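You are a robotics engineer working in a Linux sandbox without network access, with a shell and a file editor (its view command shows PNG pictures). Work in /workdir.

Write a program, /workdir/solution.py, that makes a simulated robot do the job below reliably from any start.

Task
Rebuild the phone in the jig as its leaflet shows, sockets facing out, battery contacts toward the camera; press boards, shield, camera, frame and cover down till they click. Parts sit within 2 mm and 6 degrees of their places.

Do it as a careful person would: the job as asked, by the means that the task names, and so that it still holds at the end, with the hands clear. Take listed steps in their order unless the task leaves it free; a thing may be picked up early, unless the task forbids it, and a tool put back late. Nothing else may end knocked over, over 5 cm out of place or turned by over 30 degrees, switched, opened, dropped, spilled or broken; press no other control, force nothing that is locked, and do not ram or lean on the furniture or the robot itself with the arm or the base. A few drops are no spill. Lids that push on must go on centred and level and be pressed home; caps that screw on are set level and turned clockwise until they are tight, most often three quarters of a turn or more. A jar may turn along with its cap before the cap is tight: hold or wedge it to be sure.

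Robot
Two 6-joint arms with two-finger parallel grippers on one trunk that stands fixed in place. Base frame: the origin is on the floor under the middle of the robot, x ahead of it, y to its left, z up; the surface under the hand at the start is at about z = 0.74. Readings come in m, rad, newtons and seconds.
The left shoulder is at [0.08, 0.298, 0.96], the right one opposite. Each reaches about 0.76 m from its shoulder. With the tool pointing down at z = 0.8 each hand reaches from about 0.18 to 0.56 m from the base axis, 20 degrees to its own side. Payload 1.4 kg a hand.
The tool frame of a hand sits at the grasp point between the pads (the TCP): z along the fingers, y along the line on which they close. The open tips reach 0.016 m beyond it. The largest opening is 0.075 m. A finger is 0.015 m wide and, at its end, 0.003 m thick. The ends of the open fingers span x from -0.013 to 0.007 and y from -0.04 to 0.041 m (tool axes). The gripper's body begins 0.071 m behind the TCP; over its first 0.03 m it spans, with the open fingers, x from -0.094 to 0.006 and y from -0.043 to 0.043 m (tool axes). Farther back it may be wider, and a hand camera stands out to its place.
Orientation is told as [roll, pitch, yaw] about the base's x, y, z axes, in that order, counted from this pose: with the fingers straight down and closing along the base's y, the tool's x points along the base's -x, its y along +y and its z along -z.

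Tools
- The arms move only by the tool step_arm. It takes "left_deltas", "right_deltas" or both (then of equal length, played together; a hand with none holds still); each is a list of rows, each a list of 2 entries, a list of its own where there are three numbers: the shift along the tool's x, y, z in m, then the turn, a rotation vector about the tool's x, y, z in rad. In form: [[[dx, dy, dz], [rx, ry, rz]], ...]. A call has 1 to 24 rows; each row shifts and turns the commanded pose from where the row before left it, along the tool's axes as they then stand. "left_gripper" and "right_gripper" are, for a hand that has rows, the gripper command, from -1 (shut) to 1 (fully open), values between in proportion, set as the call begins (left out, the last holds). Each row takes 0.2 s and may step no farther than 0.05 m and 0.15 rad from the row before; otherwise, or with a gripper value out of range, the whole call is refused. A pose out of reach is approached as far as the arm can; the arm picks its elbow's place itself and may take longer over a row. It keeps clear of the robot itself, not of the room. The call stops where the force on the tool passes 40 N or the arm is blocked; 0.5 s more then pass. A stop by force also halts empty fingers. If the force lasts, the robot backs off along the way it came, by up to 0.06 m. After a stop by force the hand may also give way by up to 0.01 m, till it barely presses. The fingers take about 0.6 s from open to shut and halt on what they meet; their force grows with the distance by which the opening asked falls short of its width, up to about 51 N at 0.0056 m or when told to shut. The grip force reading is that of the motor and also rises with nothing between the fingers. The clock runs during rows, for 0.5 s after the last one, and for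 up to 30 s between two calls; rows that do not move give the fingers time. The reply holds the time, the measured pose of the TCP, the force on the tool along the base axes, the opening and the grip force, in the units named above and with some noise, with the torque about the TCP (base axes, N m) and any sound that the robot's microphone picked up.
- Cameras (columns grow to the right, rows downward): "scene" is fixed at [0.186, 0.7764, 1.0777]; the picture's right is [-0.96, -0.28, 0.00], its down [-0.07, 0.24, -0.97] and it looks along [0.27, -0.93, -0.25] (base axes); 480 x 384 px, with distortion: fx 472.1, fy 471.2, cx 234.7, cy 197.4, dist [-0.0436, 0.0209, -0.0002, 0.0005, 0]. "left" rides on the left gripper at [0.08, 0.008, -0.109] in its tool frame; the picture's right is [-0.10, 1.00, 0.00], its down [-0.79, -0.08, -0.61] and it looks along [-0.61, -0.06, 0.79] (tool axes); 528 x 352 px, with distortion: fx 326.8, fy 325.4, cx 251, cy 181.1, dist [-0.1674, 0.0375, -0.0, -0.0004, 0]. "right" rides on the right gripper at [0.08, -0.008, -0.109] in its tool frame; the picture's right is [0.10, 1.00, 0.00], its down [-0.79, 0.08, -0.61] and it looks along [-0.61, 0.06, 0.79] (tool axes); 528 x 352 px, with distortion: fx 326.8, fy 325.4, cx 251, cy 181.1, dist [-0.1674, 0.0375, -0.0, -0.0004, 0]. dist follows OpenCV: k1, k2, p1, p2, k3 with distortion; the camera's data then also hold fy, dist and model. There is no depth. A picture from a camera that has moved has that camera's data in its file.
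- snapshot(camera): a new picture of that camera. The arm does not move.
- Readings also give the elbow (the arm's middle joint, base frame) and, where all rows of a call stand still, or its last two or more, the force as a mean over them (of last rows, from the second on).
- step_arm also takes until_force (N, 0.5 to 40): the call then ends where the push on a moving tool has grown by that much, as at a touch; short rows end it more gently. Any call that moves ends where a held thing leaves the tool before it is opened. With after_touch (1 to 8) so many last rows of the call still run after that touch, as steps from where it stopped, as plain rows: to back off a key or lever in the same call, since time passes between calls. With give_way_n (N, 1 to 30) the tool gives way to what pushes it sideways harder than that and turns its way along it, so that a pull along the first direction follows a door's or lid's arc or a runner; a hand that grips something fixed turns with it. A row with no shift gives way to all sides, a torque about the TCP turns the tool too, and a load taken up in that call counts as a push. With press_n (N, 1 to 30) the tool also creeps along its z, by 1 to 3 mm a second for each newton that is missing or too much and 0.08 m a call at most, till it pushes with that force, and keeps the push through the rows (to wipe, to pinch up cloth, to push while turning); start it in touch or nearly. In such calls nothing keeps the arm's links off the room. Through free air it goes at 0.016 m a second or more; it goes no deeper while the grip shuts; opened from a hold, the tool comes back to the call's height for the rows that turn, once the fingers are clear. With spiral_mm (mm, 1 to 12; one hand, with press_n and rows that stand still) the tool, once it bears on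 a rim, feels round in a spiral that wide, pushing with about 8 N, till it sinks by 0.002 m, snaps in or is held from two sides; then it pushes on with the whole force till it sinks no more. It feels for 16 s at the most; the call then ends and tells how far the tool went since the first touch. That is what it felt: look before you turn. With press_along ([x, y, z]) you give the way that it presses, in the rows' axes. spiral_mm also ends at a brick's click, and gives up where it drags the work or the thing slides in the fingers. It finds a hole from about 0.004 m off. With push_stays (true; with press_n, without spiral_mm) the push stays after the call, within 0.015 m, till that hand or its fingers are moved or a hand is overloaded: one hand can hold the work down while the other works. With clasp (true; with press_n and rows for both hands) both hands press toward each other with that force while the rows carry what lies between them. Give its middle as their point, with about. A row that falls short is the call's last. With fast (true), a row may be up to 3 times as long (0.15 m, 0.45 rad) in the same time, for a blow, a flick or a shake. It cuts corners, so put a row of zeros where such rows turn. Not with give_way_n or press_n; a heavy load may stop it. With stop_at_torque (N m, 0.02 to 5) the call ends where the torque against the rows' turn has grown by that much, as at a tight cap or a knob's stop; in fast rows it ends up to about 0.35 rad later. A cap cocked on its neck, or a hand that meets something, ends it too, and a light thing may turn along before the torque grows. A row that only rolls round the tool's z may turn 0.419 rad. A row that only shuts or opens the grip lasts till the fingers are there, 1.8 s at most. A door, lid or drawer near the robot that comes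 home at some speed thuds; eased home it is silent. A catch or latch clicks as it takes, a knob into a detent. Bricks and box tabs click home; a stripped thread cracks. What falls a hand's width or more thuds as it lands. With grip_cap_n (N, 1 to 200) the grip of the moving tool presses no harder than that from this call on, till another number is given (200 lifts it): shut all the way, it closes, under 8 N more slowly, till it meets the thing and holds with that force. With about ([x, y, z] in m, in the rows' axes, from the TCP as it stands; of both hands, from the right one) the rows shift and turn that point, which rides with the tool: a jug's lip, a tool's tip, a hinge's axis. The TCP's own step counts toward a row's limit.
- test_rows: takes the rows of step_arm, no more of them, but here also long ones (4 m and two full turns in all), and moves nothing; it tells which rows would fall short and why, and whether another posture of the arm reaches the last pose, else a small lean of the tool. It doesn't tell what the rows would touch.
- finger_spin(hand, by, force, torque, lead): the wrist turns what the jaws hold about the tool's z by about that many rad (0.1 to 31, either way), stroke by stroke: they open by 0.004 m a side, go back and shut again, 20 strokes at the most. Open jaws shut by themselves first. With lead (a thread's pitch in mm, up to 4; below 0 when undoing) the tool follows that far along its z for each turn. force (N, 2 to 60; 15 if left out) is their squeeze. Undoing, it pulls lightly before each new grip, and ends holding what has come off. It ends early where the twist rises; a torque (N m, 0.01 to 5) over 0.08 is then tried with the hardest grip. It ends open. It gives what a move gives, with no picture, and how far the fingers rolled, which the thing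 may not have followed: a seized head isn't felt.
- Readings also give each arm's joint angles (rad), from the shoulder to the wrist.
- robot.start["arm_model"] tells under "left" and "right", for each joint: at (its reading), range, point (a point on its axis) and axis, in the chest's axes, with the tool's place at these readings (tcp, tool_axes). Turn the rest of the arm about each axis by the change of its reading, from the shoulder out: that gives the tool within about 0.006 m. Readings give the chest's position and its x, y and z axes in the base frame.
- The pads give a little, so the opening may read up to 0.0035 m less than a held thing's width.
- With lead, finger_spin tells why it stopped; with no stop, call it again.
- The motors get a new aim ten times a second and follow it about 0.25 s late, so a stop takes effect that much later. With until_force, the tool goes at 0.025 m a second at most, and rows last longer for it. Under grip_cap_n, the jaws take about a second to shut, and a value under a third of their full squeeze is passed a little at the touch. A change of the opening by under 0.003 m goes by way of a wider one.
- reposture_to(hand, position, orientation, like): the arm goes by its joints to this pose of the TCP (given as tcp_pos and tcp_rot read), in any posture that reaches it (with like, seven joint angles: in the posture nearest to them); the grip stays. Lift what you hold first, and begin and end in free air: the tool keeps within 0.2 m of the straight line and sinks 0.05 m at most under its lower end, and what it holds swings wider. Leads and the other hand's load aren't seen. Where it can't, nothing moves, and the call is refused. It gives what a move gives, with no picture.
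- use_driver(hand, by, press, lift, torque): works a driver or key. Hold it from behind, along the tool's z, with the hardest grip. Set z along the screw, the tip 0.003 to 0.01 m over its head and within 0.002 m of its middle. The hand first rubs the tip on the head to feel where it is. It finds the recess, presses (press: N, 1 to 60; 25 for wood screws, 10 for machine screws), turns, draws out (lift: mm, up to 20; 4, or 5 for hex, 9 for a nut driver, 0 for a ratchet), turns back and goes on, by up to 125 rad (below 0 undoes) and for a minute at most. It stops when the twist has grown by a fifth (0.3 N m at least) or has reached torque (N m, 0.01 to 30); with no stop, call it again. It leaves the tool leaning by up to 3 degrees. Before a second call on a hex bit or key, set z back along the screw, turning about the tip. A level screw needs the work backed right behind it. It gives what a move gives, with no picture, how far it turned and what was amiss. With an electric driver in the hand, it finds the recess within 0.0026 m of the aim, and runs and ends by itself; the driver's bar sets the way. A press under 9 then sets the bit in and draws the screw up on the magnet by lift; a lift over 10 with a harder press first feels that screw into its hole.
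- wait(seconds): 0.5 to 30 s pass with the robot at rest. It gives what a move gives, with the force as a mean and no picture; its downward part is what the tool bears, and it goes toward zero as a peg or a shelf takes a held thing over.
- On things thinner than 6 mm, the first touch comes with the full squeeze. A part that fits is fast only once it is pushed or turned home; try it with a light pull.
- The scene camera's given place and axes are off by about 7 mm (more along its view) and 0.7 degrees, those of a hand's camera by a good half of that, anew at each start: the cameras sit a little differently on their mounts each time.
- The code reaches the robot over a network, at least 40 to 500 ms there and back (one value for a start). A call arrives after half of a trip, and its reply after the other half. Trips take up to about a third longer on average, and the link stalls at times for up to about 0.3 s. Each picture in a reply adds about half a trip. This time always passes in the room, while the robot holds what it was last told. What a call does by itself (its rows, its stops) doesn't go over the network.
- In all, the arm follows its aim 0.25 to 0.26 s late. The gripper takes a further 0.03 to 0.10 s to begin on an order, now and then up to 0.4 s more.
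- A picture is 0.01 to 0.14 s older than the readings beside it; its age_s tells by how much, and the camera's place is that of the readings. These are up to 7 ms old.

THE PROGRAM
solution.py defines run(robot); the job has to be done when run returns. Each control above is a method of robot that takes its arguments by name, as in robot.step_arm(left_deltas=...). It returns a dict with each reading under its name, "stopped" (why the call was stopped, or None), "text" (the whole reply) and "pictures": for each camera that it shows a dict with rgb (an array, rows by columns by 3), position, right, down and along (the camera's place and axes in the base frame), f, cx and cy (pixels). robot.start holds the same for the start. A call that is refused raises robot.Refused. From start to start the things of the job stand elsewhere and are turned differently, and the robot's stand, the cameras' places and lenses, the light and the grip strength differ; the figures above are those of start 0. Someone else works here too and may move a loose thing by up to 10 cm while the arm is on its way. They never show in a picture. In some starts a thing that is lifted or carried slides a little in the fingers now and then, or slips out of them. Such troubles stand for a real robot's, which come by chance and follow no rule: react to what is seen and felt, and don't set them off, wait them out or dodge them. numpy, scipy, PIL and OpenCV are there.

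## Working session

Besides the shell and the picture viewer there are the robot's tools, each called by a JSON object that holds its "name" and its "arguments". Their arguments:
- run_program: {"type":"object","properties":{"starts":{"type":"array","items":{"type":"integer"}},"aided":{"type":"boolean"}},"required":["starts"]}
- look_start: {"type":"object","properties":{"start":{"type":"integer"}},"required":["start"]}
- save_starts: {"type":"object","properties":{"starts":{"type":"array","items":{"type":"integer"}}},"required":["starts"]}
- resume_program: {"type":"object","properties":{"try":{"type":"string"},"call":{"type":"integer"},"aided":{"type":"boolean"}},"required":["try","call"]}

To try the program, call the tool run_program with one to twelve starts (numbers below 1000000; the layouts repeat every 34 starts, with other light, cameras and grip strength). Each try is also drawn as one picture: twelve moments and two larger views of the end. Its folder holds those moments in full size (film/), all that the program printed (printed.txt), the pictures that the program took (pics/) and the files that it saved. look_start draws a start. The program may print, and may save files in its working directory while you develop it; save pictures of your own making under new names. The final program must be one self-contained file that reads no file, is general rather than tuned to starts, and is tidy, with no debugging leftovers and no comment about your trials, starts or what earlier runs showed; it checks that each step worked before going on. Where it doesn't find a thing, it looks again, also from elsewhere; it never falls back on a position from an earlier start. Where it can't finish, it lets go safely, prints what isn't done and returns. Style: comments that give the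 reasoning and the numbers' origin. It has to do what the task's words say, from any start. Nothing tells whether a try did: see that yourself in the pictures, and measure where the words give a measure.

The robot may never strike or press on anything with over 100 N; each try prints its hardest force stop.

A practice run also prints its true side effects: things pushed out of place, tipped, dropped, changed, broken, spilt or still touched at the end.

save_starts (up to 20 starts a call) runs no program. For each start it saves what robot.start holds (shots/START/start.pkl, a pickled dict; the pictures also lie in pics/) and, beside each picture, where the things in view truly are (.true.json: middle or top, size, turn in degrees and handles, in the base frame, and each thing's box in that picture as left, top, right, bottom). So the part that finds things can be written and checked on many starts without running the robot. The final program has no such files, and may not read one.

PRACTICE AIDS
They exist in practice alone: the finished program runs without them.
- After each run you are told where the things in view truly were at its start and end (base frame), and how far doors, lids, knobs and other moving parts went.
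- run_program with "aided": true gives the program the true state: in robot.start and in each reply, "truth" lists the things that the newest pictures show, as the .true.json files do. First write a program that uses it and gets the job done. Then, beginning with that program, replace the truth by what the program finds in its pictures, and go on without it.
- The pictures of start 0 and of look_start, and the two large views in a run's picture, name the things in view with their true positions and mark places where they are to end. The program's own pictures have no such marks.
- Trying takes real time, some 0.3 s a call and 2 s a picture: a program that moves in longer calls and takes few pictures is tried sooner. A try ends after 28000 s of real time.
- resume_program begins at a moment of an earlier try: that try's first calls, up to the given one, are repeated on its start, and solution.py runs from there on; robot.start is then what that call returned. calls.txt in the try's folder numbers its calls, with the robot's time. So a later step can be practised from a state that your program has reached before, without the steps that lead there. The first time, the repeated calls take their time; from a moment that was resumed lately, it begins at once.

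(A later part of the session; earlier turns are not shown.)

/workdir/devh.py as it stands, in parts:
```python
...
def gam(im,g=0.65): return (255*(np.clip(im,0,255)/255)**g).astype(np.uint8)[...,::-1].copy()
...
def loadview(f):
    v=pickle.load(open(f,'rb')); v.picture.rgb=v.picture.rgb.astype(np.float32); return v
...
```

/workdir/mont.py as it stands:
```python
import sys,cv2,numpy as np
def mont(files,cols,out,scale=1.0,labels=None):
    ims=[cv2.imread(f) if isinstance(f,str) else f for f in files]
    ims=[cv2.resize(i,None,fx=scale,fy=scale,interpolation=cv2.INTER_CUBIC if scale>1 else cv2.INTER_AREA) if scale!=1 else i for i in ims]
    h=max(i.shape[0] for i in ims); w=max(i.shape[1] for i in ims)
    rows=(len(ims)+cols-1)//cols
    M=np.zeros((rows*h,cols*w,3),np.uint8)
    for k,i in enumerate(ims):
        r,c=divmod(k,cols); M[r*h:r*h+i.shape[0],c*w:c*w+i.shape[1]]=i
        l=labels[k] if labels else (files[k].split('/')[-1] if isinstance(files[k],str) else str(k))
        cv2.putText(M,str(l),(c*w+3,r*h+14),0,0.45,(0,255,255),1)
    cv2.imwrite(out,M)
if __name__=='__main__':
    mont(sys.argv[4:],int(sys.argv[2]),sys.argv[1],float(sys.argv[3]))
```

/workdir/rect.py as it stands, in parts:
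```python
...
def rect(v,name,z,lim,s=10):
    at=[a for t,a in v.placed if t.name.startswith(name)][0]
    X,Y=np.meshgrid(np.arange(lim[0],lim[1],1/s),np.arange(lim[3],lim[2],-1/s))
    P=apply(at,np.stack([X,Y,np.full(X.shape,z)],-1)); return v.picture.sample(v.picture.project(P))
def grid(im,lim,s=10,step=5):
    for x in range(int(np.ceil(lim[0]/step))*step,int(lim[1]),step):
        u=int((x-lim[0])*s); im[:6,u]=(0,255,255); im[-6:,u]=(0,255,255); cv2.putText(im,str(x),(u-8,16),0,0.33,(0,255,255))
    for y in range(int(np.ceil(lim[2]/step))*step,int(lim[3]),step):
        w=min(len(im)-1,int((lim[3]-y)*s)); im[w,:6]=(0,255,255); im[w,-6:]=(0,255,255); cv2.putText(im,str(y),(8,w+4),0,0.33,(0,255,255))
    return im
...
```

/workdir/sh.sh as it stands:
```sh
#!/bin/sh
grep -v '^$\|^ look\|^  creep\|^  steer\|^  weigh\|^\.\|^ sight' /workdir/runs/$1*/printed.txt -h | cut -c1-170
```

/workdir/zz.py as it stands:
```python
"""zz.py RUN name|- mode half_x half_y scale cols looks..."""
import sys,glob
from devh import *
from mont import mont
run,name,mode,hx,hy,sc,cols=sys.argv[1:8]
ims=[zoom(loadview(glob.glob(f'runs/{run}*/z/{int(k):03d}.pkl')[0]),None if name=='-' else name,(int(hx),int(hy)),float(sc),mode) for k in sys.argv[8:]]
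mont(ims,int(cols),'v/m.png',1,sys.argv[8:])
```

{"name": "run_program", "arguments": {"starts": [34], "aided": true}}

```text
start 34: the program ran to its end; ended at 464 s after 484 calls; force stops 0; side effects: none; picture: runs/030_start34/film.png
truly, at the start (base frame, m): blue earphone socket middle [0.48, 0.293, 0.756], turned -121.0 degrees; round gold buzzer motor middle [0.431, 0.211, 0.756], turned -121.0 degrees; black ringer speaker middle [0.4, 0.25, 0.756], turned -121.0 degrees; slim black battery middle [0.437, -0.091, 0.757], turned -30.0 degrees; teal logic board middle [0.521, 0.257, 0.756], turned -121.0 degrees; silver shield cover middle [0.494, 0.18, 0.753], turned -121.0 degrees; square camera module middle [0.455, 0.252, 0.758], turned -121.0 degrees; green port board middle [0.433, 0.305, 0.756], turned -121.0 degrees; white middle frame middle [0.549, -0.102, 0.755], turned -120.0 degrees; red back cover middle [0.502, -0.181, 0.755], turned -120.0 degrees; white parts board middle [0.463, 0.238, 0.747], turned -121.0 degrees; cracked display middle [0.453, 0.453, 0.756], turned -90.0 degrees; black spares board middle [0.453, 0.453, 0.747], turned -90.0 degrees; stripped grey chassis middle [0.523, 0.048, 0.767], turned -90.0 degrees; grey parts board middle [0.503, -0.129, 0.749], turned -120.0 degrees; red scrap tray middle [0.578, 0.438, 0.75], turned -90.0 degrees
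truly, at the end (base frame, m): blue earphone socket middle [0.48, 0.293, 0.756], turned -121.0 degrees; round gold buzzer motor middle [0.565, 0.032, 0.772], turned -72.0 degrees; black ringer speaker middle [0.4, 0.25, 0.756], turned -121.0 degrees; slim black battery middle [0.437, -0.091, 0.757], turned -30.0 degrees; teal logic board middle [0.521, 0.257, 0.756], turned -121.0 degrees; silver shield cover middle [0.494, 0.18, 0.753], turned -121.0 degrees; square camera module middle [0.569, 0.049, 0.771], turned -90.0 degrees; green port board middle [0.433, 0.305, 0.756], turned -121.0 degrees; white middle frame middle [0.549, -0.102, 0.755], turned -120.0 degrees; red back cover middle [0.502, -0.181, 0.755], turned -120.0 degrees; stripped grey chassis middle [0.523, 0.048, 0.767], turned -90.0 degrees; grey parts board middle [0.503, -0.129, 0.749], turned -120.0 degrees; white parts board middle [0.463, 0.238, 0.747], turned -121.0 degrees; phone rebuild leaflet middle [0.782, -0.071, 0.873], turned -96.0 degrees; red scrap tray middle [0.578, 0.438, 0.75], turned -90.0 degrees; cracked display middle [0.453, 0.453, 0.756], turned -90.0 degrees
```

```bash
cd /workdir; grep -v '^$' runs/030*/printed.txt | cut -c1-260 | head -150
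```

```text
 sight[3] left jig True (array([532.,  41., 764.]), -89.3)
 sight[3] left white board True (array([452., 234., 740.]), -119.6)
 sight[3] left grey board True (array([ 500., -132.,  740.]), -118.5)
===== camera
.ck 3 t=4.2 real=13
pick[3] camera left 0 30
 look[5] l 0.2s q0.76 d [ 0.4 -4.6 -1.   0.3  0.1  0.4] whi0.81 log0.71 shi0.63 cam0.67 buz0.80 ear0.72 fin0.63
  creep[8] (-2.2 5.3 13.2) (-1.2 1.2 4.0) (-0.6 -0.7 1.2) rot [ 0.1 -0.1 -0.3]
 look[9] l 0.3s q0.69 d [ 1.   0.1  1.4 -0.1 -0.1  0.1] whi0.74 log0.59 shi0.73 cam0.62 buz0.78 ear0.77 por0.60 spe0.77 fin0.60
  creep[13] (-1.2 0.2 9.9) (0.4 -2.7 0.7) (-0.9 -2.6 -0.5) (-1.7 -0.9 -0.6) (-0.4 -0.3 -0.3) rot [-0.1 -0.1 -0.2]
 look[14] l 0.2s q0.68 d [-0.2 -0.4 -0.4 -0.   0.  -0.1] whi0.69 log0.60 shi0.59 cam0.66 buz0.79 ear0.74 por0.58 spe0.76 fin0.61
 look[16] l 0.3s q0.66 d [ 0.1 -0.1  0.1  0.   0.  -0. ] whi0.68 log0.60 shi0.70 cam0.60 buz0.80 ear0.72 por0.57 spe0.76 fin0.67
picked[17] tip [-0.  -0.1  1.8] rot [-0.  -0.2 -0.1] 11.0
.ck 17 t=27.4 real=36
 look[19] l 0.3s q0.57 d [ 1.3  3.3 -2.8  1.   0.1  0.1] jig0.65 cha0.54 fin0.69 cam0.42
.look[19]  edge [-5.4  1.  47.2 -4.2  0.5 -0.1] F [-6.4  5.1 -0.3] tips [-0.  -1.1  1.9] 11.0
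  creep[22] (-0.1 2.1 11.9) (1.7 -0.8 0.1) (1.3 -0.8 -0.7) rot [-0.3  0.3  0.3]
 look[23] l 0.3s q0.66 d [ 0.6  1.2 -0.   0.1  0.2  0. ] jig0.67 cha0.65 fin0.67 cam0.61
.look[23]  edge [ 0.2 -1.6  8.8 -5.4  0.4  0.9] F [ 2.1 -1.3  0.5] tips [-0.1 -1.2  1.9] 11.0
  creep[27] (-0.2 -0.3 4.1) (0.4 0.1 4.0) (-1.5 -2.3 -3.8) (-0.4 -0.9 -3.0) (0.0 0.4 -1.0) rot [-0.5  0.6  0.2]
 look[28] l 0.2s q0.67 d [ 0.4  0.1 -0.3  0.   0.   0. ] jig0.72 cha0.66 fin0.67 cam0.62
.look[28]  edge [ 0.3 -0.6  3.3 -5.4  0.7  0.5] F [ 1.3 -0.9  0.1] tips [-0.1 -1.2  1.9] 11.0
hover[28]  edge [ 0.3 -0.6  3.3 -5.4  0.7  0.5] F [ 1.3 -0.9  0.1] tips [-0.1 -1.2  1.9] 11.0
  steer[38] (0.3 -0.6 3.3|0.9 1.3 0.1) (0.2 -0.7 1.0|0.9 1.6 0.1) (-0.1 -1.0 1.3|1.2 3.4 0.9) (-0.0 -1.2 1.1|-0.5 0.0 0.7) (0.4 -1.0 1.1|0.4 1.9 1.0) (0.0 -1.0 0.8|-1.6 -0.8 0.4) (0.4 -1.0 0.2|-0.7 -0.8 0.7) (0.4 -1.0 0.2|0.9 1.2 1.5) (-0.1 -1.3 1.0|-3.8 -4.9 
 look[39] l 0.3s q0.66 d [-0.3  0.2  0.7 -0.1 -0.   0. ] jig0.69 cha0.65 fin0.64 cam0.53
.look[39]  edge [ 0.1 -0.9  0.7 -5.6  0.8  0.5] F [ 1.8 -0.4  1.4] tips [-0.1 -1.2  2. ] 11.0
  steer[45] (0.1 -0.9 0.7|0.4 1.8 1.4) (0.7 -0.0 0.3|1.6 1.1 1.2) (0.3 -0.1 -0.8|-1.5 -3.3 2.1) (0.7 1.3 -0.0|4.4 5.5 3.2) (0.7 1.1 -0.6|1.1 1.1 4.5) (0.5 0.9 -0.7|-1.7 -2.7 1.7) (0.5 0.7 -0.6|-3.3 -4.8 0.9)
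 look[46] l 0.2s q0.65 d [-0.7 -0.2  0.3 -0.   0.1 -0. ] jig0.71 cha0.64 fin0.65 cam0.63
.look[46]  edge [ 0.5  0.4 -0.4 -4.2  0.8  0.2] F [-4.8  3.2  0.9] tips [-0.1 -1.2  2. ] 11.0
rubbed[46]  edge [ 0.5  0.4 -0.4 -4.2  0.8  0.2] F [-4.8  3.2  0.9] tips [-0.1 -1.2  2. ] 11.0
.push[47] [0. 1.] 1.5 edge [ 0.3  0.7 -1.  -4.2  0.9  0.1] F [-6.6  3.3  2. ] tips [-0.1 -1.2  2. ] 11.0
.push[48] [0. 1.] 3 edge [ 0.2  0.9 -1.2 -4.3  1.   0. ] F [ 0.1 -0.7  3.5] tips [-0.1 -1.2  2. ] 11.0
.push[49] [0. 1.] 5 edge [ 0.3  0.9 -2.1 -4.4  1.   0.1] F [ 0.7 -1.3  7. ] tips [-0.1 -1.2  2. ] 11.0
   [50] t=58.1  ['heard: snap']
.push[50] [0. 1.] 8 edge [-0.  -0.  -3.1 -4.4  1.  -0.1] F [-2.   0.8  9.2] tips [-0.1 -1.2  2. ] 11.0
 look[54] l 0.3s q0.64 d [-0.3  1.8 -0.7  0.   0.   0.2] jig0.66 cha0.62 cam0.70 fin0.85
 look[56] l 0.3s q0.63 d [ 0.5  1.5 -0.9  0.3 -0.1  0.3] jig0.40 cha0.68 cam0.71 fin0.70
INSPECT[56] camera [ 0.4  0.6 -0.1  1.8 -1.4 -0.4] sd [0.2 0.3 0.3 1.1 1.2 1.3] True 0
   TRUTH[56] camera xy [-0.  0.] yaw -1.0 tilt 0 [0.767, 0.775] chassis [0.523, 0.048, 0.767] -90.0
===== buzzer
.ck 56 t=65.6 real=97
pick[56] buzzer left 0 40
 look[58] l 0.2s q0.69 d [-0.4 -0.4 -1.4  0.2  0.1  0. ] whi0.72 log0.57 shi0.76 buz0.74 ear0.81 fin0.67
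  creep[61] (-1.2 3.3 14.6) (-0.1 -0.6 2.5) (-0.4 -1.3 0.1) rot [ 0.1 -0.  -0.1]
 look[62] l 0.3s q0.70 d [ 0.6 -0.7  0.8  0.  -0.1 -0.1] whi0.64 log0.58 shi0.70 buz0.81 ear0.87 por0.71 spe0.83 fin0.67
  creep[66] (-0.1 -0.3 8.1) (1.1 -4.1 -0.3) (-0.6 0.5 1.4) (-0.6 0.3 0.9) (-0.4 0.1 0.4) rot [-0.3  0.  -0.1]
 look[67] l 0.2s q0.69 d [ 0.1  0.3 -0.3 -0.1 -0.   0. ] whi0.66 log0.54 shi0.70 buz0.86 ear0.79 por0.71 spe0.85 fin0.67
 look[69] l 0.2s q0.67 d [ 0.   0.2 -0.1  0.   0.1 -0. ] whi0.64 log0.53 shi0.64 buz0.75 ear0.77 por0.69 spe0.86 fin0.72
picked[70] tip [-0.1 -0.9  1.3] rot [-1.   0.4 -0.1] 9.7
.ck 70 t=82.5 real=117
 look[72] l 0.2s q0.54 d [ 0.4  0.4  0.5 -0.   0.1 -0.3] jig0.48 cha0.55 fin0.65 buz0.66
.look[72]  edge [-1.5 -0.2 50.2 -6.9  6.8 -0.5] F [-8.5  6.9  0.2] tips [-0.1 -1.2  1.3] 9.7
  creep[75] (0.2 1.5 7.6) (1.0 2.0 6.3) (-0.2 0.2 0.6) rot [-0.2  0.2  0.1]
 look[76] l 0.3s q0.54 d [-0.2 -0.1 -0.5 -0.  -0.   0. ] jig0.44 cha0.56 fin0.74 buz0.84
.look[76]  edge [-1.2 -1.1  9.7 -7.6  7.7  0.2] F [-0.9  0.9  0.4] tips [-0.1 -1.2  1.3] 9.7
  creep[77] (-0.2 -0.0 5.2) (-0.3 -0.2 0.5) rot [-0.1  0.2  0.3]
 look[78] l 0.2s q0.53 d [-0.3  0.2 -0.7 -0.   0.1  0. ] jig0.42 cha0.55 fin0.75 buz0.79
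.look[78]  edge [-1.6 -1.5  4.3 -7.7  7.6  0.3] F [ 4.7 -3.   0.6] tips [-0.1 -1.2  1.3] 9.7
hover[78]  edge [-1.6 -1.5  4.3 -7.7  7.6  0.3] F [ 4.7 -3.   0.6] tips [-0.1 -1.2  1.3] 9.7
  steer[82] (-1.6 -1.5 4.3|3.1 4.7 0.6) (-1.7 -2.2 2.9|-2.7 -3.3 0.2) (-2.3 -3.4 0.1|-3.6 -4.0 0.7) (0.3 0.4 0.2|0.7 2.4 1.0) (-1.0 -1.6 -0.7|-6.2 -7.8 -0.2)
 look[83] l 0.3s q0.54 d [-0.1 -0.4  0.7  0.1 -0.1  0. ] jig0.50 cha0.55 fin0.72 buz0.74
.look[83]  edge [-1.  -1.2  0.3 -7.8  7.5  0.2] F [-7.9  6.1 -0.2] tips [-0.1 -1.2  1.3] 9.7
  steer[88] (-1.0 -1.2 0.3|-6.2 -7.8 -0.2) (0.1 0.4 -0.1|-5.0 -6.4 1.1) (-0.2 0.6 -0.4|-3.7 -5.9 2.5) (0.1 1.0 0.3|3.4 3.6 2.5) (0.2 0.9 0.0|2.7 2.1 2.7) (0.5 0.5 -0.1|-1.4 -2.1 2.9)
 look[89] l 0.3s q0.54 d [-0.8  0.5 -0.   0.1  0.1 -0. ] jig0.49 cha0.55 fin0.72 buz0.82
.look[89]  edge [-0.2 -0.1 -0.2 -7.8  7.5 -0.1] F [-2.1  1.4  2.9] tips [-0.1 -1.2  1.3] 9.7
rubbed[89]  edge [-0.2 -0.1 -0.2 -7.8  7.5 -0.1] F [-2.1  1.4  2.9] tips [-0.1 -1.2  1.3] 9.7
 look[94] l 0.3s q0.63 d [-1.   1.  -1.3  0.1  0.1 -0. ] jig0.60 cha0.63 buz0.77 fin0.84
 look[96] l 0.3s q0.66 d [-0.5 -0.3  1.7  0.1  0.1 -0.2] jig0.61 cha0.67 buz0.78 fin0.73
  weigh 18.4 [ 0.4  0.5  0.1 -0.6  0.2 -0. ]
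  weigh 32.4 [ 0.2  0.1  0.5 -4.8  2.5 -0.4]
  weigh 17.7 [ 0.6  0.1  0.7 -1.6 -6.5 -0.1]
  weigh 13.2 [ 0.5  0.5  0.7  4.  -4.7 -0.1]
  weigh 16.0 [0.3 1.3 0.8 6.3 1.2 0.1]
  weigh 19.4 [-0.2  0.7  0.8  3.2  6.1  0.5]
  weigh 26.4 [-0.2  0.   0.7 -2.2  6.6  0.1]
  weigh 29.4 [-0.1 -0.2  0.7 -5.7  4.7 -0.3]
  weigh 31.8 [ 0.1 -0.3  0.7 -7.   1.1  0. ]
  weigh 26.5 [ 0.4 -0.2  0.7 -6.1 -3.4 -0.3]
INSPECT[96] buzzer [ 0.2  0.1  0.5 -4.8  2.5 -0.4] sd [0.2 0.2 0.2 0.8 0.8 1. ] False 0
   TRUTH[96] buzzer xy [-0.1  0.5] yaw 14.0 tilt 7 [0.767, 0.773] chassis [0.523, 0.048, 0.767] -90.0
NUDGE[96]
TOUCH[96] buzzer
 look[98] l 0.2s q0.61 d [-1.2 -0.2 -0.8 -0.   0.1 -0.1] jig0.65 cha0.57 buz0.80 fin0.77
  creep[109] (3.5 -2.4 15.0) (1.3 -0.6 8.2) (-0.7 0.0 4.4) (0.3 -0.6 4.3) (0.9 -1.3 1.7) (-0.2 -0.3 -2.1) (0.1 -0.2 -1.7) (-0.0 -0.2 -1.8) (0.3 -0.4 -1.5) (-0.4 0.4 -1.9) (-1.6 0.8 -1.7) rot [ 0.3 -0.1 -0.1]
 look[110] l 0.3s q0.58 d [ 0.4 -0.2  0.8  0.  -0.   0.1] jig0.61 cha0.57 buz0.69 fin0.83
  creep[120] (-0.8 0.7 2.8) (-1.1 -0.0 2.2) (0.4 -0.4 4.2) (0.5 -0.6 3.7) (1.8 -1.7 3.0) (0.1 -1.7 0.1) (-1.9 0.5 -2.3) (-1.8 0.4 -2.1) (0.4 -0.6 -1.6) (0.6 -0.3 -1.5) (-0.3 0.4 -2.3) rot [ 0.1  0.1 -0. ]
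 look[121] l 0.2s q0.57 d [ 0.1 -0.4  0.6  0.  -0.  -0. ] jig0.63 cha0.55 buz0.63 fin0.89
  creep[121] (-0.0 0.1 0.2) rot [ 0.1  0.1 -0. ]
.push[122] [0. 0.] 2.5 [-0.8  0.6  1.5]
.push[123] [0.8 1. ] 2.5 [-4.1  3.6  1.9]
.push[124] [1.4 1.7] 3 [-4.6  1.9  1.6]
.push[125] [1.7 2. ] 3.5 [-2.8  1.9  1.1]
.push[126] [0. 0.] 3 [ 2.1 -0.8  2.3]
 look[130] l 0.3s q0.64 d [-0.1  0.4  0.1  0.   0.   0. ] jig0.62 cha0.62 buz0.84 fin0.85
 look[132] l 0.3s q0.68 d [-0.5  0.2 -0.2 -0.   0.  -0. ] jig0.62 cha0.68 buz0.83 fin0.70
  weigh 20.2 [ 0.4  0.4  0.1 -0.6  0.4 -0. ]
  weigh 38.2 [ 0.1 -0.1  0.7 -5.1  2.4 -0.4]
  weigh 20.4 [ 0.6  0.1  0.7 -1.7 -5.9 -0.2]
  weigh 17.5 [ 0.6  0.6  0.8  3.9 -4.3  0. ]
  weigh 16.5 [0.2 0.9 0.8 6.1 1.2 0.1]
  weigh 21.5 [-0.1  0.5  0.7  2.8  5.9  0.5]
  weigh 30.1 [-0.1  0.   0.7 -2.2  6.5  0.1]
  weigh 35.2 [-0.1 -0.2  0.7 -5.6  4.5  0.3]
  weigh 36.2 [ 0.1 -0.3  0.8 -6.9  1.3 -0.2]
  weigh 31.8 [ 0.4 -0.2  0.7 -6.1 -2.5 -0.5]
INSPECT[132] buzzer [ 0.1 -0.1  0.7 -5.1  2.4 -0.4] sd [0.2 0.2 0.2 0.8 0.8 1. ] False 0
   TRUTH[132] buzzer xy [-0.1 -0.5] yaw 14.0 tilt 6 [0.767, 0.773] chassis [0.523, 0.048, 0.767] -90.0
pick[132] buzzer left 0 40
 look[134] l 0.2s q0.55 d [-1.2  0.5 -1.1  0.2 -0.  -0.2] jig0.57 cha0.54 buz0.66 fin0.72
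  creep[138] (3.0 3.7 20.2) (0.9 -0.2 6.7) (1.0 0.2 4.2) (0.2 -0.9 -0.7) rot [ 0.3 -0.2 -0. ]
 look[139] l 0.3s q0.54 d [1.8 0.6 1.5 0.1 0.1 0.3] jig0.60 cha0.52 buz0.61 fin0.72
  creep[145] (-0.5 0.9 8.1) (-0.5 0.2 4.0) (-0.3 0.2 3.0) (-0.2 0.0 1.0) (0.0 0.3 1.0) (0.6 0.1 -0.6) (0.7 0.1 -0.5) rot [-0.1 -0.3 -0.1]
 look[146] l 0.2s q0.49 d [-0.   0.2  0.   0.1  0.1  0. ] jig0.52 cha0.48 buz0.60 fin0.71
 look[148] l 0.2s q0.47 d [ 0.1  0.1 -0.2  0.1  0.1  0. ] jig0.44 cha0.47 buz0.62 fin0.67
picked[149] tip [ 0.8 -0.1  0.9] rot [ 6.1 -0.2 -0.4] 9.7
.ck 149 t=162.6 real=235
 look[151] l 0.2s q0.56 d [ 0.8 -0.4  1.1  0.   0.   0. ] jig0.59 cha0.55 fin0.64 buz0.53
.look[151]  edge [-0.4  0.  51.7 -7.   6.9 -0. ] F [-5.7  4.3 -0.6] tips [ 0.5 -0.3  1. ] 9.7
  creep[153] (2.3 3.8 10.9) (-0.3 0.8 1.1) rot [-0.4  0.4 -0. ]
 look[154] l 0.3s q0.54 d [-0.1  0.4  0.5  0.  -0.   0.1] jig0.49 cha0.54 fin0.72 buz0.68
.look[154]  edge [-1.5 -0.3 11.2 -7.8  7.5  0.2] F [-4.   3.3  1.5] tips [ 0.4 -0.3  0.9] 9.7
  creep[159] (-0.6 0.7 6.7) (-1.8 -0.8 0.2) (-1.8 -1.0 -2.7) (-1.0 -0.4 -2.5) (-0.9 -0.0 -1.6) (-0.3 -0.4 -1.4) rot [-0.7  0.3  0.2]
 look[160] l 0.2s q0.46 d [-0.3  0.  -0.9 -0.   0.1 -0. ] jig0.31 cha0.47 fin0.71 buz0.67
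.look[160]  edge [-1.2 -1.5  2.4 -8.4  7.6  0.4] F [0.  0.4 0.1] tips [ 0.2 -0.4  0.9] 9.7
  creep[167] (-0.1 -0.6 -2.4) (1.2 0.2 -1.5) (0.4 -0.6 -2.2) (0.1 -1.0 -2.5) (-0.0 -1.3 -2.7) (-0.2 -0.6 -2.0) (-0.2 -0.6 -1.8) (0.2 -0.1 -1.4) rot [-0.3  0.4  0.1]
 look[168] l 0.2s q0.47 d [-0.3 -0.1 -1.1 -0.   0.1  0.1] jig0.37 cha0.48 fin0.72 buz0.76
.look[168]  edge [-0.6 -1.2  2.3 -8.   7.5  0.2] F [ 2.9 -1.9 -1.2] tips [ 0.1 -0.6  1. ] 9.7
  creep[170] (0.5 -0.2 -2.4) (-0.1 -0.2 -2.3) (0.0 0.1 -0.7) rot [-0.3  0.   0.3]
 look[171] l 0.2s q0.47 d [-0.3 -0.1 -0.8 -0.   0.1 -0. ] jig0.38 cha0.48 fin0.73 buz0.75
.look[171]  edge [-0.9 -1.   3.6 -7.9  7.3  0.1] F [ 7.4 -4.6 -1.7] tips [ 0.  -0.6  1. ] 9.7
hover[171]  edge [-0.9 -1.   3.6 -7.9  7.3  0.1] F [ 7.4 -4.6 -1.7] tips [ 0.  -0.6  1. ] 9.7
  steer[185] (-0.9 -1.0 3.6|4.7 7.3 -1.7) (-0.8 -0.6 2.8|3.0 4.4 -1.1) (-0.9 -0.7 2.6|1.9 3.0 -0.6) (-0.6 -0.6 2.4|2.5 3.4 0.1) (-1.8 -2.6 1.5|-3.5 -3.8 0.0) (-1.5 -2.2 1.8|-2.3 -1.5 -0.7) (-0.4 -0.2 2.9|0.7 1.7 -1.1) (0.8 1.1 2.9|-0.5 0.4 -0.1) (0.0 0.8 2.7|-
 look[186] l 0.3s q0.47 d [ 0.6 -0.2  0.7 -0.1 -0.1 -0. ] jig0.34 cha0.48 fin0.75 buz0.77
.look[186]  edge [ 0.3  0.9  3.1 -7.1  7.1 -0.2] F [ 3.5 -3.2  0.3] tips [-0.  -0.7  1. ] 9.7
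  steer[192] (0.3 0.9 3.1|3.2 3.5 0.3) (0.5 1.0 2.1|1.2 0.2 0.5) (-0.6 -0.8 0.4|-2.2 -1.6 -0.2) (-0.6 -0.7 0.5|-2.1 -3.3 0.7) (-0.6 -0.7 0.2|-2.7 -2.3 0.5) (-0.4 -0.6 0.3|-0.7 -1.8 0.6) (-0.5 -0.7 -0.0|-2.0 -3.9 0.4)
 look[193] l 0.3s q0.47 d [-0.1  0.3  0.5  0.1  0.1  0. ] jig0.37 cha0.48 fin0.72 buz0.75
.look[193]  edge [-0.9 -1.   0.6 -7.7  7.1 -0.4] F [-3.9  2.   0.4] tips [-0.  -0.7  1. ] 9.7
  steer[199] (-0.9 -1.0 0.6|-2.0 -3.9 0.4) (-0.3 0.1 0.5|-3.2 -2.9 1.5) (1.3 0.7 0.7|-3.5 -5.3 1.0) (1.2 1.0 0.8|-1.9 -2.0 0.8) (1.7 1.1 1.2|-0.3 -1.1 1.6) (1.6 1.1 1.0|0.7 -0.3 2.8) (1.1 1.1 0.4|-2.9 -3.5 2.6)
 look[200] l 0.3s q0.46 d [ 0.  -0.2  0.3 -0.   0.   0. ] jig0.38 cha0.47 fin0.73 buz0.78
.look[200]  edge [ 0.6  0.7  0.5 -7.2  6.6 -0.9] F [-3.5  2.9  2.6] tips [-0.1 -0.8  1. ] 9.7
rubbed[200]  edge [ 0.6  0.7  0.5 -7.2  6.6 -0.9] F [-3.5  2.9  2.6] tips [-0.1 -0.8  1. ] 9.7
 look[205] l 0.3s q0.65 d [ 0.2  0.7  1.1  0.1 -0.1 -0. ] jig0.64 cha0.64 buz0.80 fin0.83
 look[207] l 0.2s q0.68 d [-0.6 -0.2 -0.5  0.   0.  -0.1] jig0.65 cha0.67 buz0.83 fin0.72
  weigh 23.2 [ 0.4  0.5  0.1 -0.8 -0.1 -0. ]
  weigh 35.7 [ 0.3  0.1  0.5 -4.4 -1.3 -0.1]
  weigh 27.2 [ 0.5  0.1  0.6 -2.3 -6.  -0. ]
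  weigh 21.9 [ 0.6  0.7  0.7  3.2 -5.  -0. ]
  weigh 19.3 [0.1 1.  0.8 5.8 0.4 0.1]
  weigh 19.4 [-0.3  0.6  0.8  3.7  4.9 -0.1]
  weigh 22.1 [-0.3  0.1  0.7 -1.4  5.8  0. ]
```

```bash
cd /workdir; ./sh.sh 030 | tail -50; python3 zz.py 030 buz p 30 24 7 4 83 89 94 96 130 132 200 205
```

```text
   TRUTH[96] buzzer xy [-0.1  0.5] yaw 14.0 tilt 7 [0.767, 0.773] chassis [0.523, 0.048, 0.767] -90.0
NUDGE[96]
TOUCH[96] buzzer
INSPECT[132] buzzer [ 0.1 -0.1  0.7 -5.1  2.4 -0.4] sd [0.2 0.2 0.2 0.8 0.8 1. ] False 0
   TRUTH[132] buzzer xy [-0.1 -0.5] yaw 14.0 tilt 6 [0.767, 0.773] chassis [0.523, 0.048, 0.767] -90.0
pick[132] buzzer left 0 40
picked[149] tip [ 0.8 -0.1  0.9] rot [ 6.1 -0.2 -0.4] 9.7
hover[171]  edge [-0.9 -1.   3.6 -7.9  7.3  0.1] F [ 7.4 -4.6 -1.7] tips [ 0.  -0.6  1. ] 9.7
rubbed[200]  edge [ 0.6  0.7  0.5 -7.2  6.6 -0.9] F [-3.5  2.9  2.6] tips [-0.1 -0.8  1. ] 9.7
INSPECT[207] buzzer [ 0.3  0.1  0.5 -4.4 -1.3 -0.1] sd [0.2 0.2 0.2 0.8 0.8 1. ] False 0
   TRUTH[207] buzzer xy [-0.1  0.5] yaw 11.0 tilt 7 [0.767, 0.773] chassis [0.523, 0.048, 0.767] -90.0
NUDGE[207]
TOUCH[207] buzzer
INSPECT[241] buzzer [ 0.2  0.1  0.5 -4.6 -1.1 -0.2] sd [0.2 0.2 0.2 0.8 0.9 1. ] False 0
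   TRUTH[241] buzzer xy [-0.1 -0.5] yaw 10.0 tilt 7 [0.767, 0.773] chassis [0.523, 0.048, 0.767] -90.0
pick[241] buzzer left 0 40
   [270] t=271.0  ['heard: pop']
picked[270] tip [-0.4  0.5  1.4] rot [ 5.9  2.7 -0.1] 9.7
hover[282]  edge [-1.3 -1.3  4.4 -8.   7.4  0.1] F [-3.3  2.5  0.9] tips [-0.2  0.2  1.3] 9.7
rubbed[308]  edge [-0.1  0.5  0.4 -8.1  7.5 -0.3] F [ 3.1 -2.5  4.6] tips [-0.2 -0.   1.3] 9.7
INSPECT[315] buzzer [-1.2 -0.4  0.8 -7.1  8.   0.3] sd [0.3 0.3 0.2 1.1 1.5 4.8] False 1
   TRUTH[315] buzzer xy [-2.1 -0.5] yaw -2.0 tilt 18 [0.767, 0.776] chassis [0.523, 0.048, 0.767] -90.0
NUDGE[315]
TOUCH[315] buzzer
INSPECT[347] buzzer [-1.6  0.4  0.9 -1.7 10.4  0.3] sd [0.2 0.3 0.2 1.1 1.4 4.8] False 1
   TRUTH[347] buzzer xy [-2.1 -0.5] yaw -8.0 tilt 17 [0.767, 0.775] chassis [0.523, 0.048, 0.767] -90.0
pick[347] buzzer left 0 40
picked[367] tip [0.8 0.7 1.9] rot [ 2.4 -8.  -0.3] 9.5
hover[377]  edge [-1.8 -1.7  4.8 -8.3  6.5  0.1] F [-1.7  2.2  1. ] tips [0.7 0.4 1.8] 9.5
the buzzer does not go in
RECOVER[426] 9.700000000000001
   TRUTH[426] buzzer xy [-0.1  0.5] yaw -13.0 tilt 8 [0.767, 0.773] chassis [0.523, 0.048, 0.767] -90.0
hover[439]  edge [-1.2 -1.2  3.7 -7.8  7.4  0. ] F [-2.4  1.2  1.2] tips [0.1 0.3 1.8] 9.7
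rubbed[454]  edge [-0.2 -0.1 -0.3 -7.2  6.9 -0.4] F [ 2.6 -2.4  4.5] tips [-0.   0.4  1.7] 9.7
INSPECT[461] buzzer [ 0.2 -0.   0.7 -6.1  1.7 -0.1] sd [0.2 0.2 0.1 0.8 0.8 1. ] False 1
   TRUTH[461] buzzer xy [-0.1 -0.5] yaw -12.0 tilt 7 [0.767, 0.773] chassis [0.523, 0.048, 0.767] -90.0
NUDGE[461]
TOUCH[461] buzzer
INSPECT[484] buzzer [ 1.2 -2.6 -0.3 -5.5  1.7 -0.1] sd [0.2 0.3 0.2 0.9 0.9 1. ] False 1
   TRUTH[484] buzzer xy [-1.1 -4.5] yaw 18.0 tilt 8 [0.768, 0.775] chassis [0.523, 0.048, 0.767] -90.0
Traceback (most recent call last):
  File "/workdir/devh.py", line 133, in main
    if J.bench.parts[i] not in J.bench.built: J.install(J.bench.parts[i])
                                              ~~~~~~~~~^^^^^^^^^^^^^^^^^^
  File "/workdir/devh.py", line 92, in g
    r=f(self,*a,**k)
  File "/workdir/prog.py", line 1622, in install
    raise Trouble(f"the {part.name} does not get into its place")
prog.Trouble: the buzzer does not get into its place
END calls 484 real 700
```

View /workdir/v/m.png

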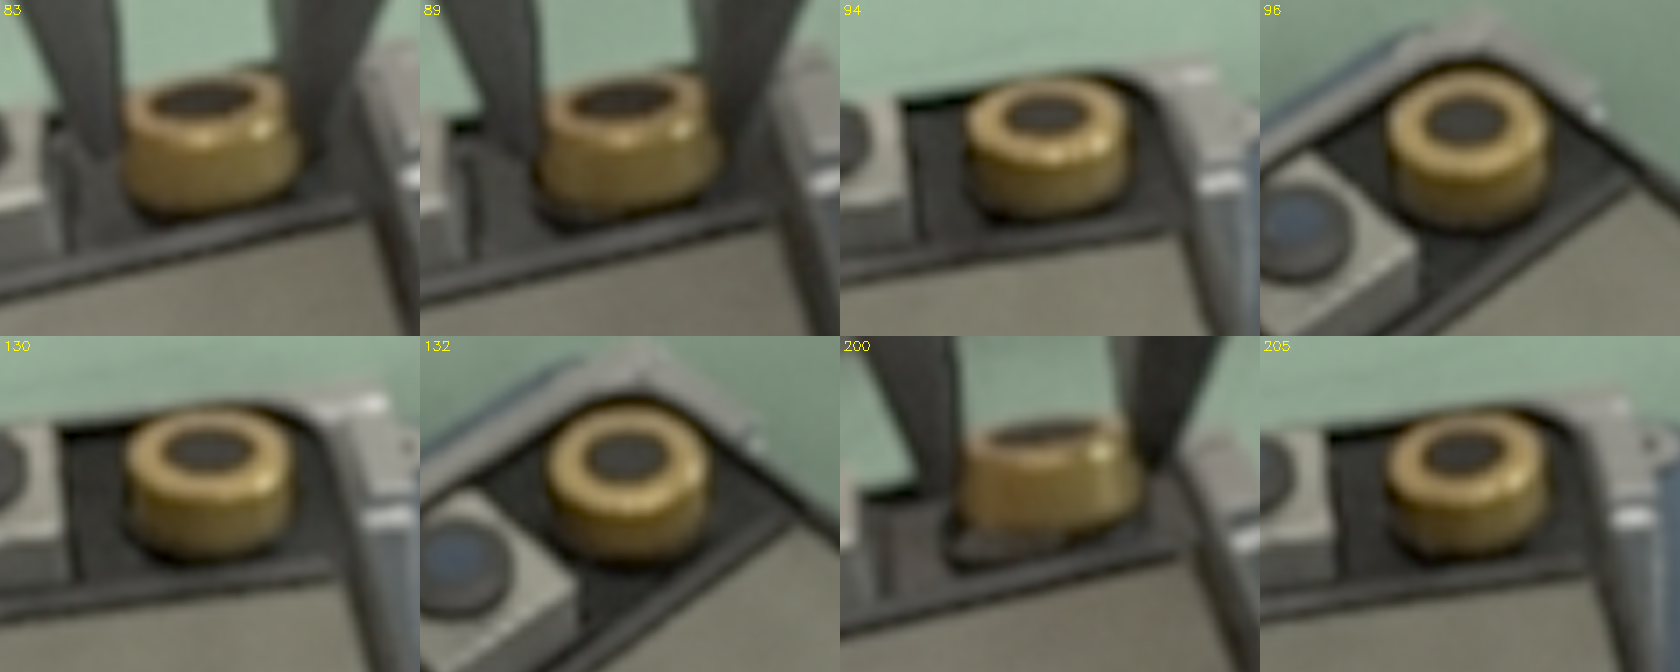

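```bash
cd /workdir; cat rect.py; cat mont.py; ls runs/030*/z | tr '\n' ' '
```

```text
"""rectified average of looks onto a chassis plane"""
from devh import *
import glob
def rect(v,name,z,lim,s=10):
    at=[a for t,a in v.placed if t.name.startswith(name)][0]
    X,Y=np.meshgrid(np.arange(lim[0],lim[1],1/s),np.arange(lim[3],lim[2],-1/s))
    P=apply(at,np.stack([X,Y,np.full(X.shape,z)],-1)); return v.picture.sample(v.picture.project(P))
def grid(im,lim,s=10,step=5):
    for x in range(int(np.ceil(lim[0]/step))*step,int(lim[1]),step):
        u=int((x-lim[0])*s); im[:6,u]=(0,255,255); im[-6:,u]=(0,255,255); cv2.putText(im,str(x),(u-8,16),0,0.33,(0,255,255))
    for y in range(int(np.ceil(lim[2]/step))*step,int(lim[3]),step):
        w=min(len(im)-1,int((lim[3]-y)*s)); im[w,:6]=(0,255,255); im[w,-6:]=(0,255,255); cv2.putText(im,str(y),(8,w+4),0,0.33,(0,255,255))
    return im
if __name__=='__main__':
    out=[]
    for f in ('025_start41/z/059','025_start41/z/061','025_start41/z/116'):
        v=loadview(f'runs/{f}.pkl'); lim=(-31,31,32,61)
        out.append(grid(gam(rect(v,'cha',4.4,lim)*2.2,0.6),lim))
    o2=[]
    for f in ('025_start41/z/284','025_start41/z/301','025_start41/z/243'):
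        v=loadview(f'runs/{f}.pkl'); lim=(-31,31,-61,-32)
        o2.append(grid(gam(rect(v,'cha',4.4,lim)*2.2,0.6),lim))
    cv2.imwrite('v/m.png',np.hstack([np.vstack(out),np.vstack(o2)]))
import sys,cv2,numpy as np
def mont(files,cols,out,scale=1.0,labels=None):
    ims=[cv2.imread(f) if isinstance(f,str) else f for f in files]
    ims=[cv2.resize(i,None,fx=scale,fy=scale,interpolation=cv2.INTER_CUBIC if scale>1 else cv2.INTER_AREA) if scale!=1 else i for i in ims]
    h=max(i.shape[0] for i in ims); w=max(i.shape[1] for i in ims)
    rows=(len(ims)+cols-1)//cols
    M=np.zeros((rows*h,cols*w,3),np.uint8)
    for k,i in enumerate(ims):
        r,c=divmod(k,cols); M[r*h:r*h+i.shape[0],c*w:c*w+i.shape[1]]=i
        l=labels[k] if labels else (files[k].split('/')[-1] if isinstance(files[k],str) else str(k))
        cv2.putText(M,str(l),(c*w+3,r*h+14),0,0.45,(0,255,255),1)
    cv2.imwrite(out,M)
if __name__=='__main__':
    mont(sys.argv[4:],int(sys.argv[2]),sys.argv[1],float(sys.argv[3]))
005.pkl 009.pkl 014.pkl 016.pkl 019.pkl 023.pkl 028.pkl 039.pkl 046.pkl 054.pkl 056.pkl 058.pkl 062.pkl 067.pkl 069.pkl 072.pkl 076.pkl 078.pkl 083.pkl 089.pkl 094.pkl 096.pkl 098.pkl 110.pkl 121.pkl 130.pkl 132.pkl 134.pkl 139.pkl 146.pkl 148.pkl 151.pkl 154.pkl 160.pkl 168.pkl 171.pkl 186.pkl 193.pkl 200.pkl 205.pkl 207.pkl 209.pkl 221.pkl 228.pkl 239.pkl 241.pkl 243.pkl 247.pkl 258.pkl 267.pkl 269.pkl 272.pkl 277.pkl 282.pkl 297.pkl 304.pkl 308.pkl 313.pkl 315.pkl 317.pkl 329.pkl 335.pkl 345.pkl 347.pkl 349.pkl 354.pkl 364.pkl 366.pkl 369.pkl 374.pkl 377.pkl 385.pkl 392.pkl 399.pkl 406.pkl 413.pkl 420.pkl 430.pkl 435.pkl 439.pkl 447.pkl 454.pkl 459.pkl 461.pkl 463.pkl 469.pkl 471.pkl 482.pkl 484.pkl 
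```

```bash
cd /workdir; cat > u16.py <<'EOF'
from rect import *
out=[]
for k in (19,23,28,54,56,72,76,151,154):
    v=loadview(f'runs/030_start34/z/{k:03d}.pkl'); lim=(5,30,35,60); s=20
    im=grid(gam(rect(v,'cha',4.6,lim,s)*2.5,0.7),lim,s)
    for r in (5.95,6.85):
        for a in np.radians(range(0,360,15)):
            cv2.circle(im,(int((17.05+r*np.cos(a)-lim[0])*s),int((lim[3]-46.45-r*np.sin(a))*s)),1,(0,0,255),-1)
    out.append(im)
mont(out,3,'v/m.png',1,[19,23,28,54,56,72,76,151,154])
EOF
python3 u16.py
```

```text
Traceback (most recent call last):
  File "/workdir/u16.py", line 10, in <module>
    mont(out,3,'v/m.png',1,[19,23,28,54,56,72,76,151,154])
    ^^^^
NameError: name 'mont' is not defined
```

View /workdir/v/m.png

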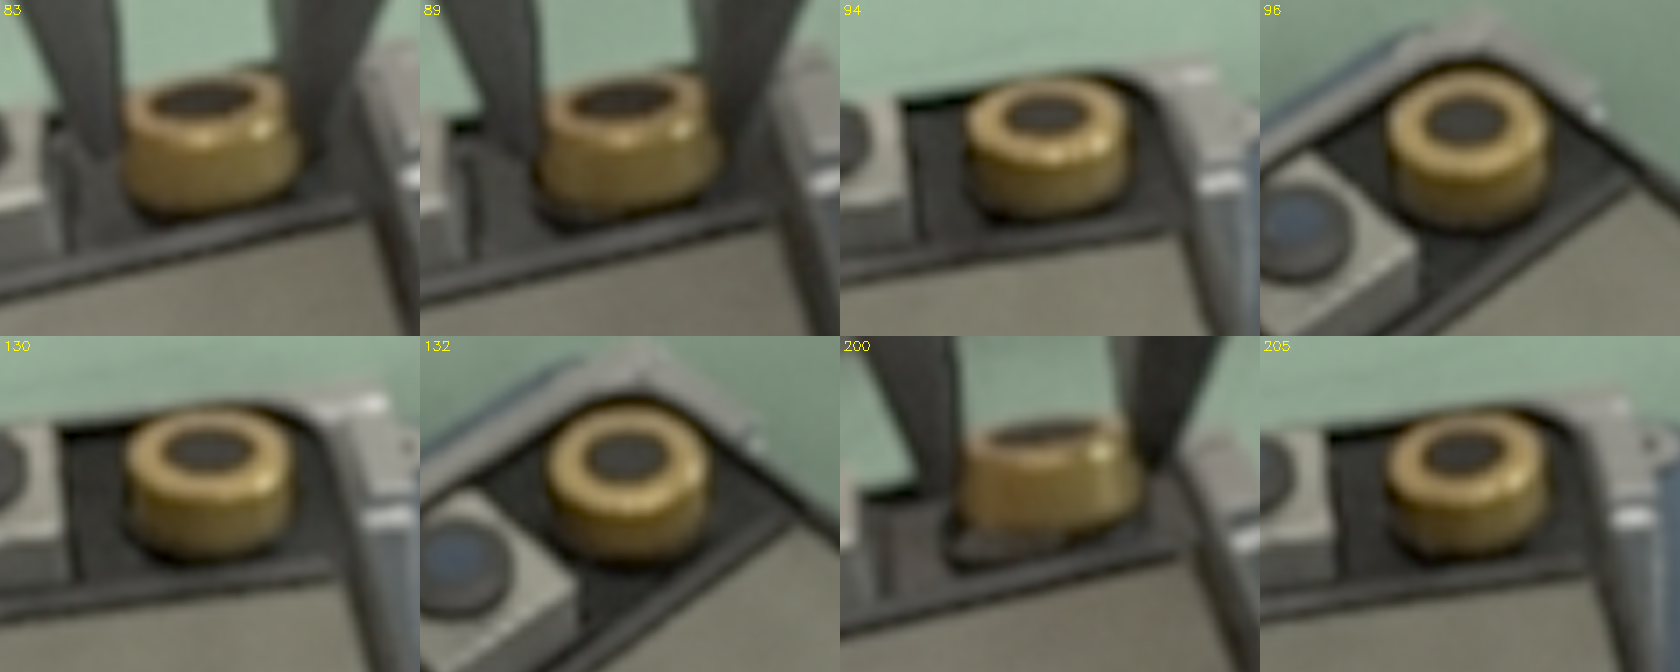

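```bash
cd /workdir; sed -i '1a from mont import mont' u16.py; python3 u16.py
```

```text
(no output)
```

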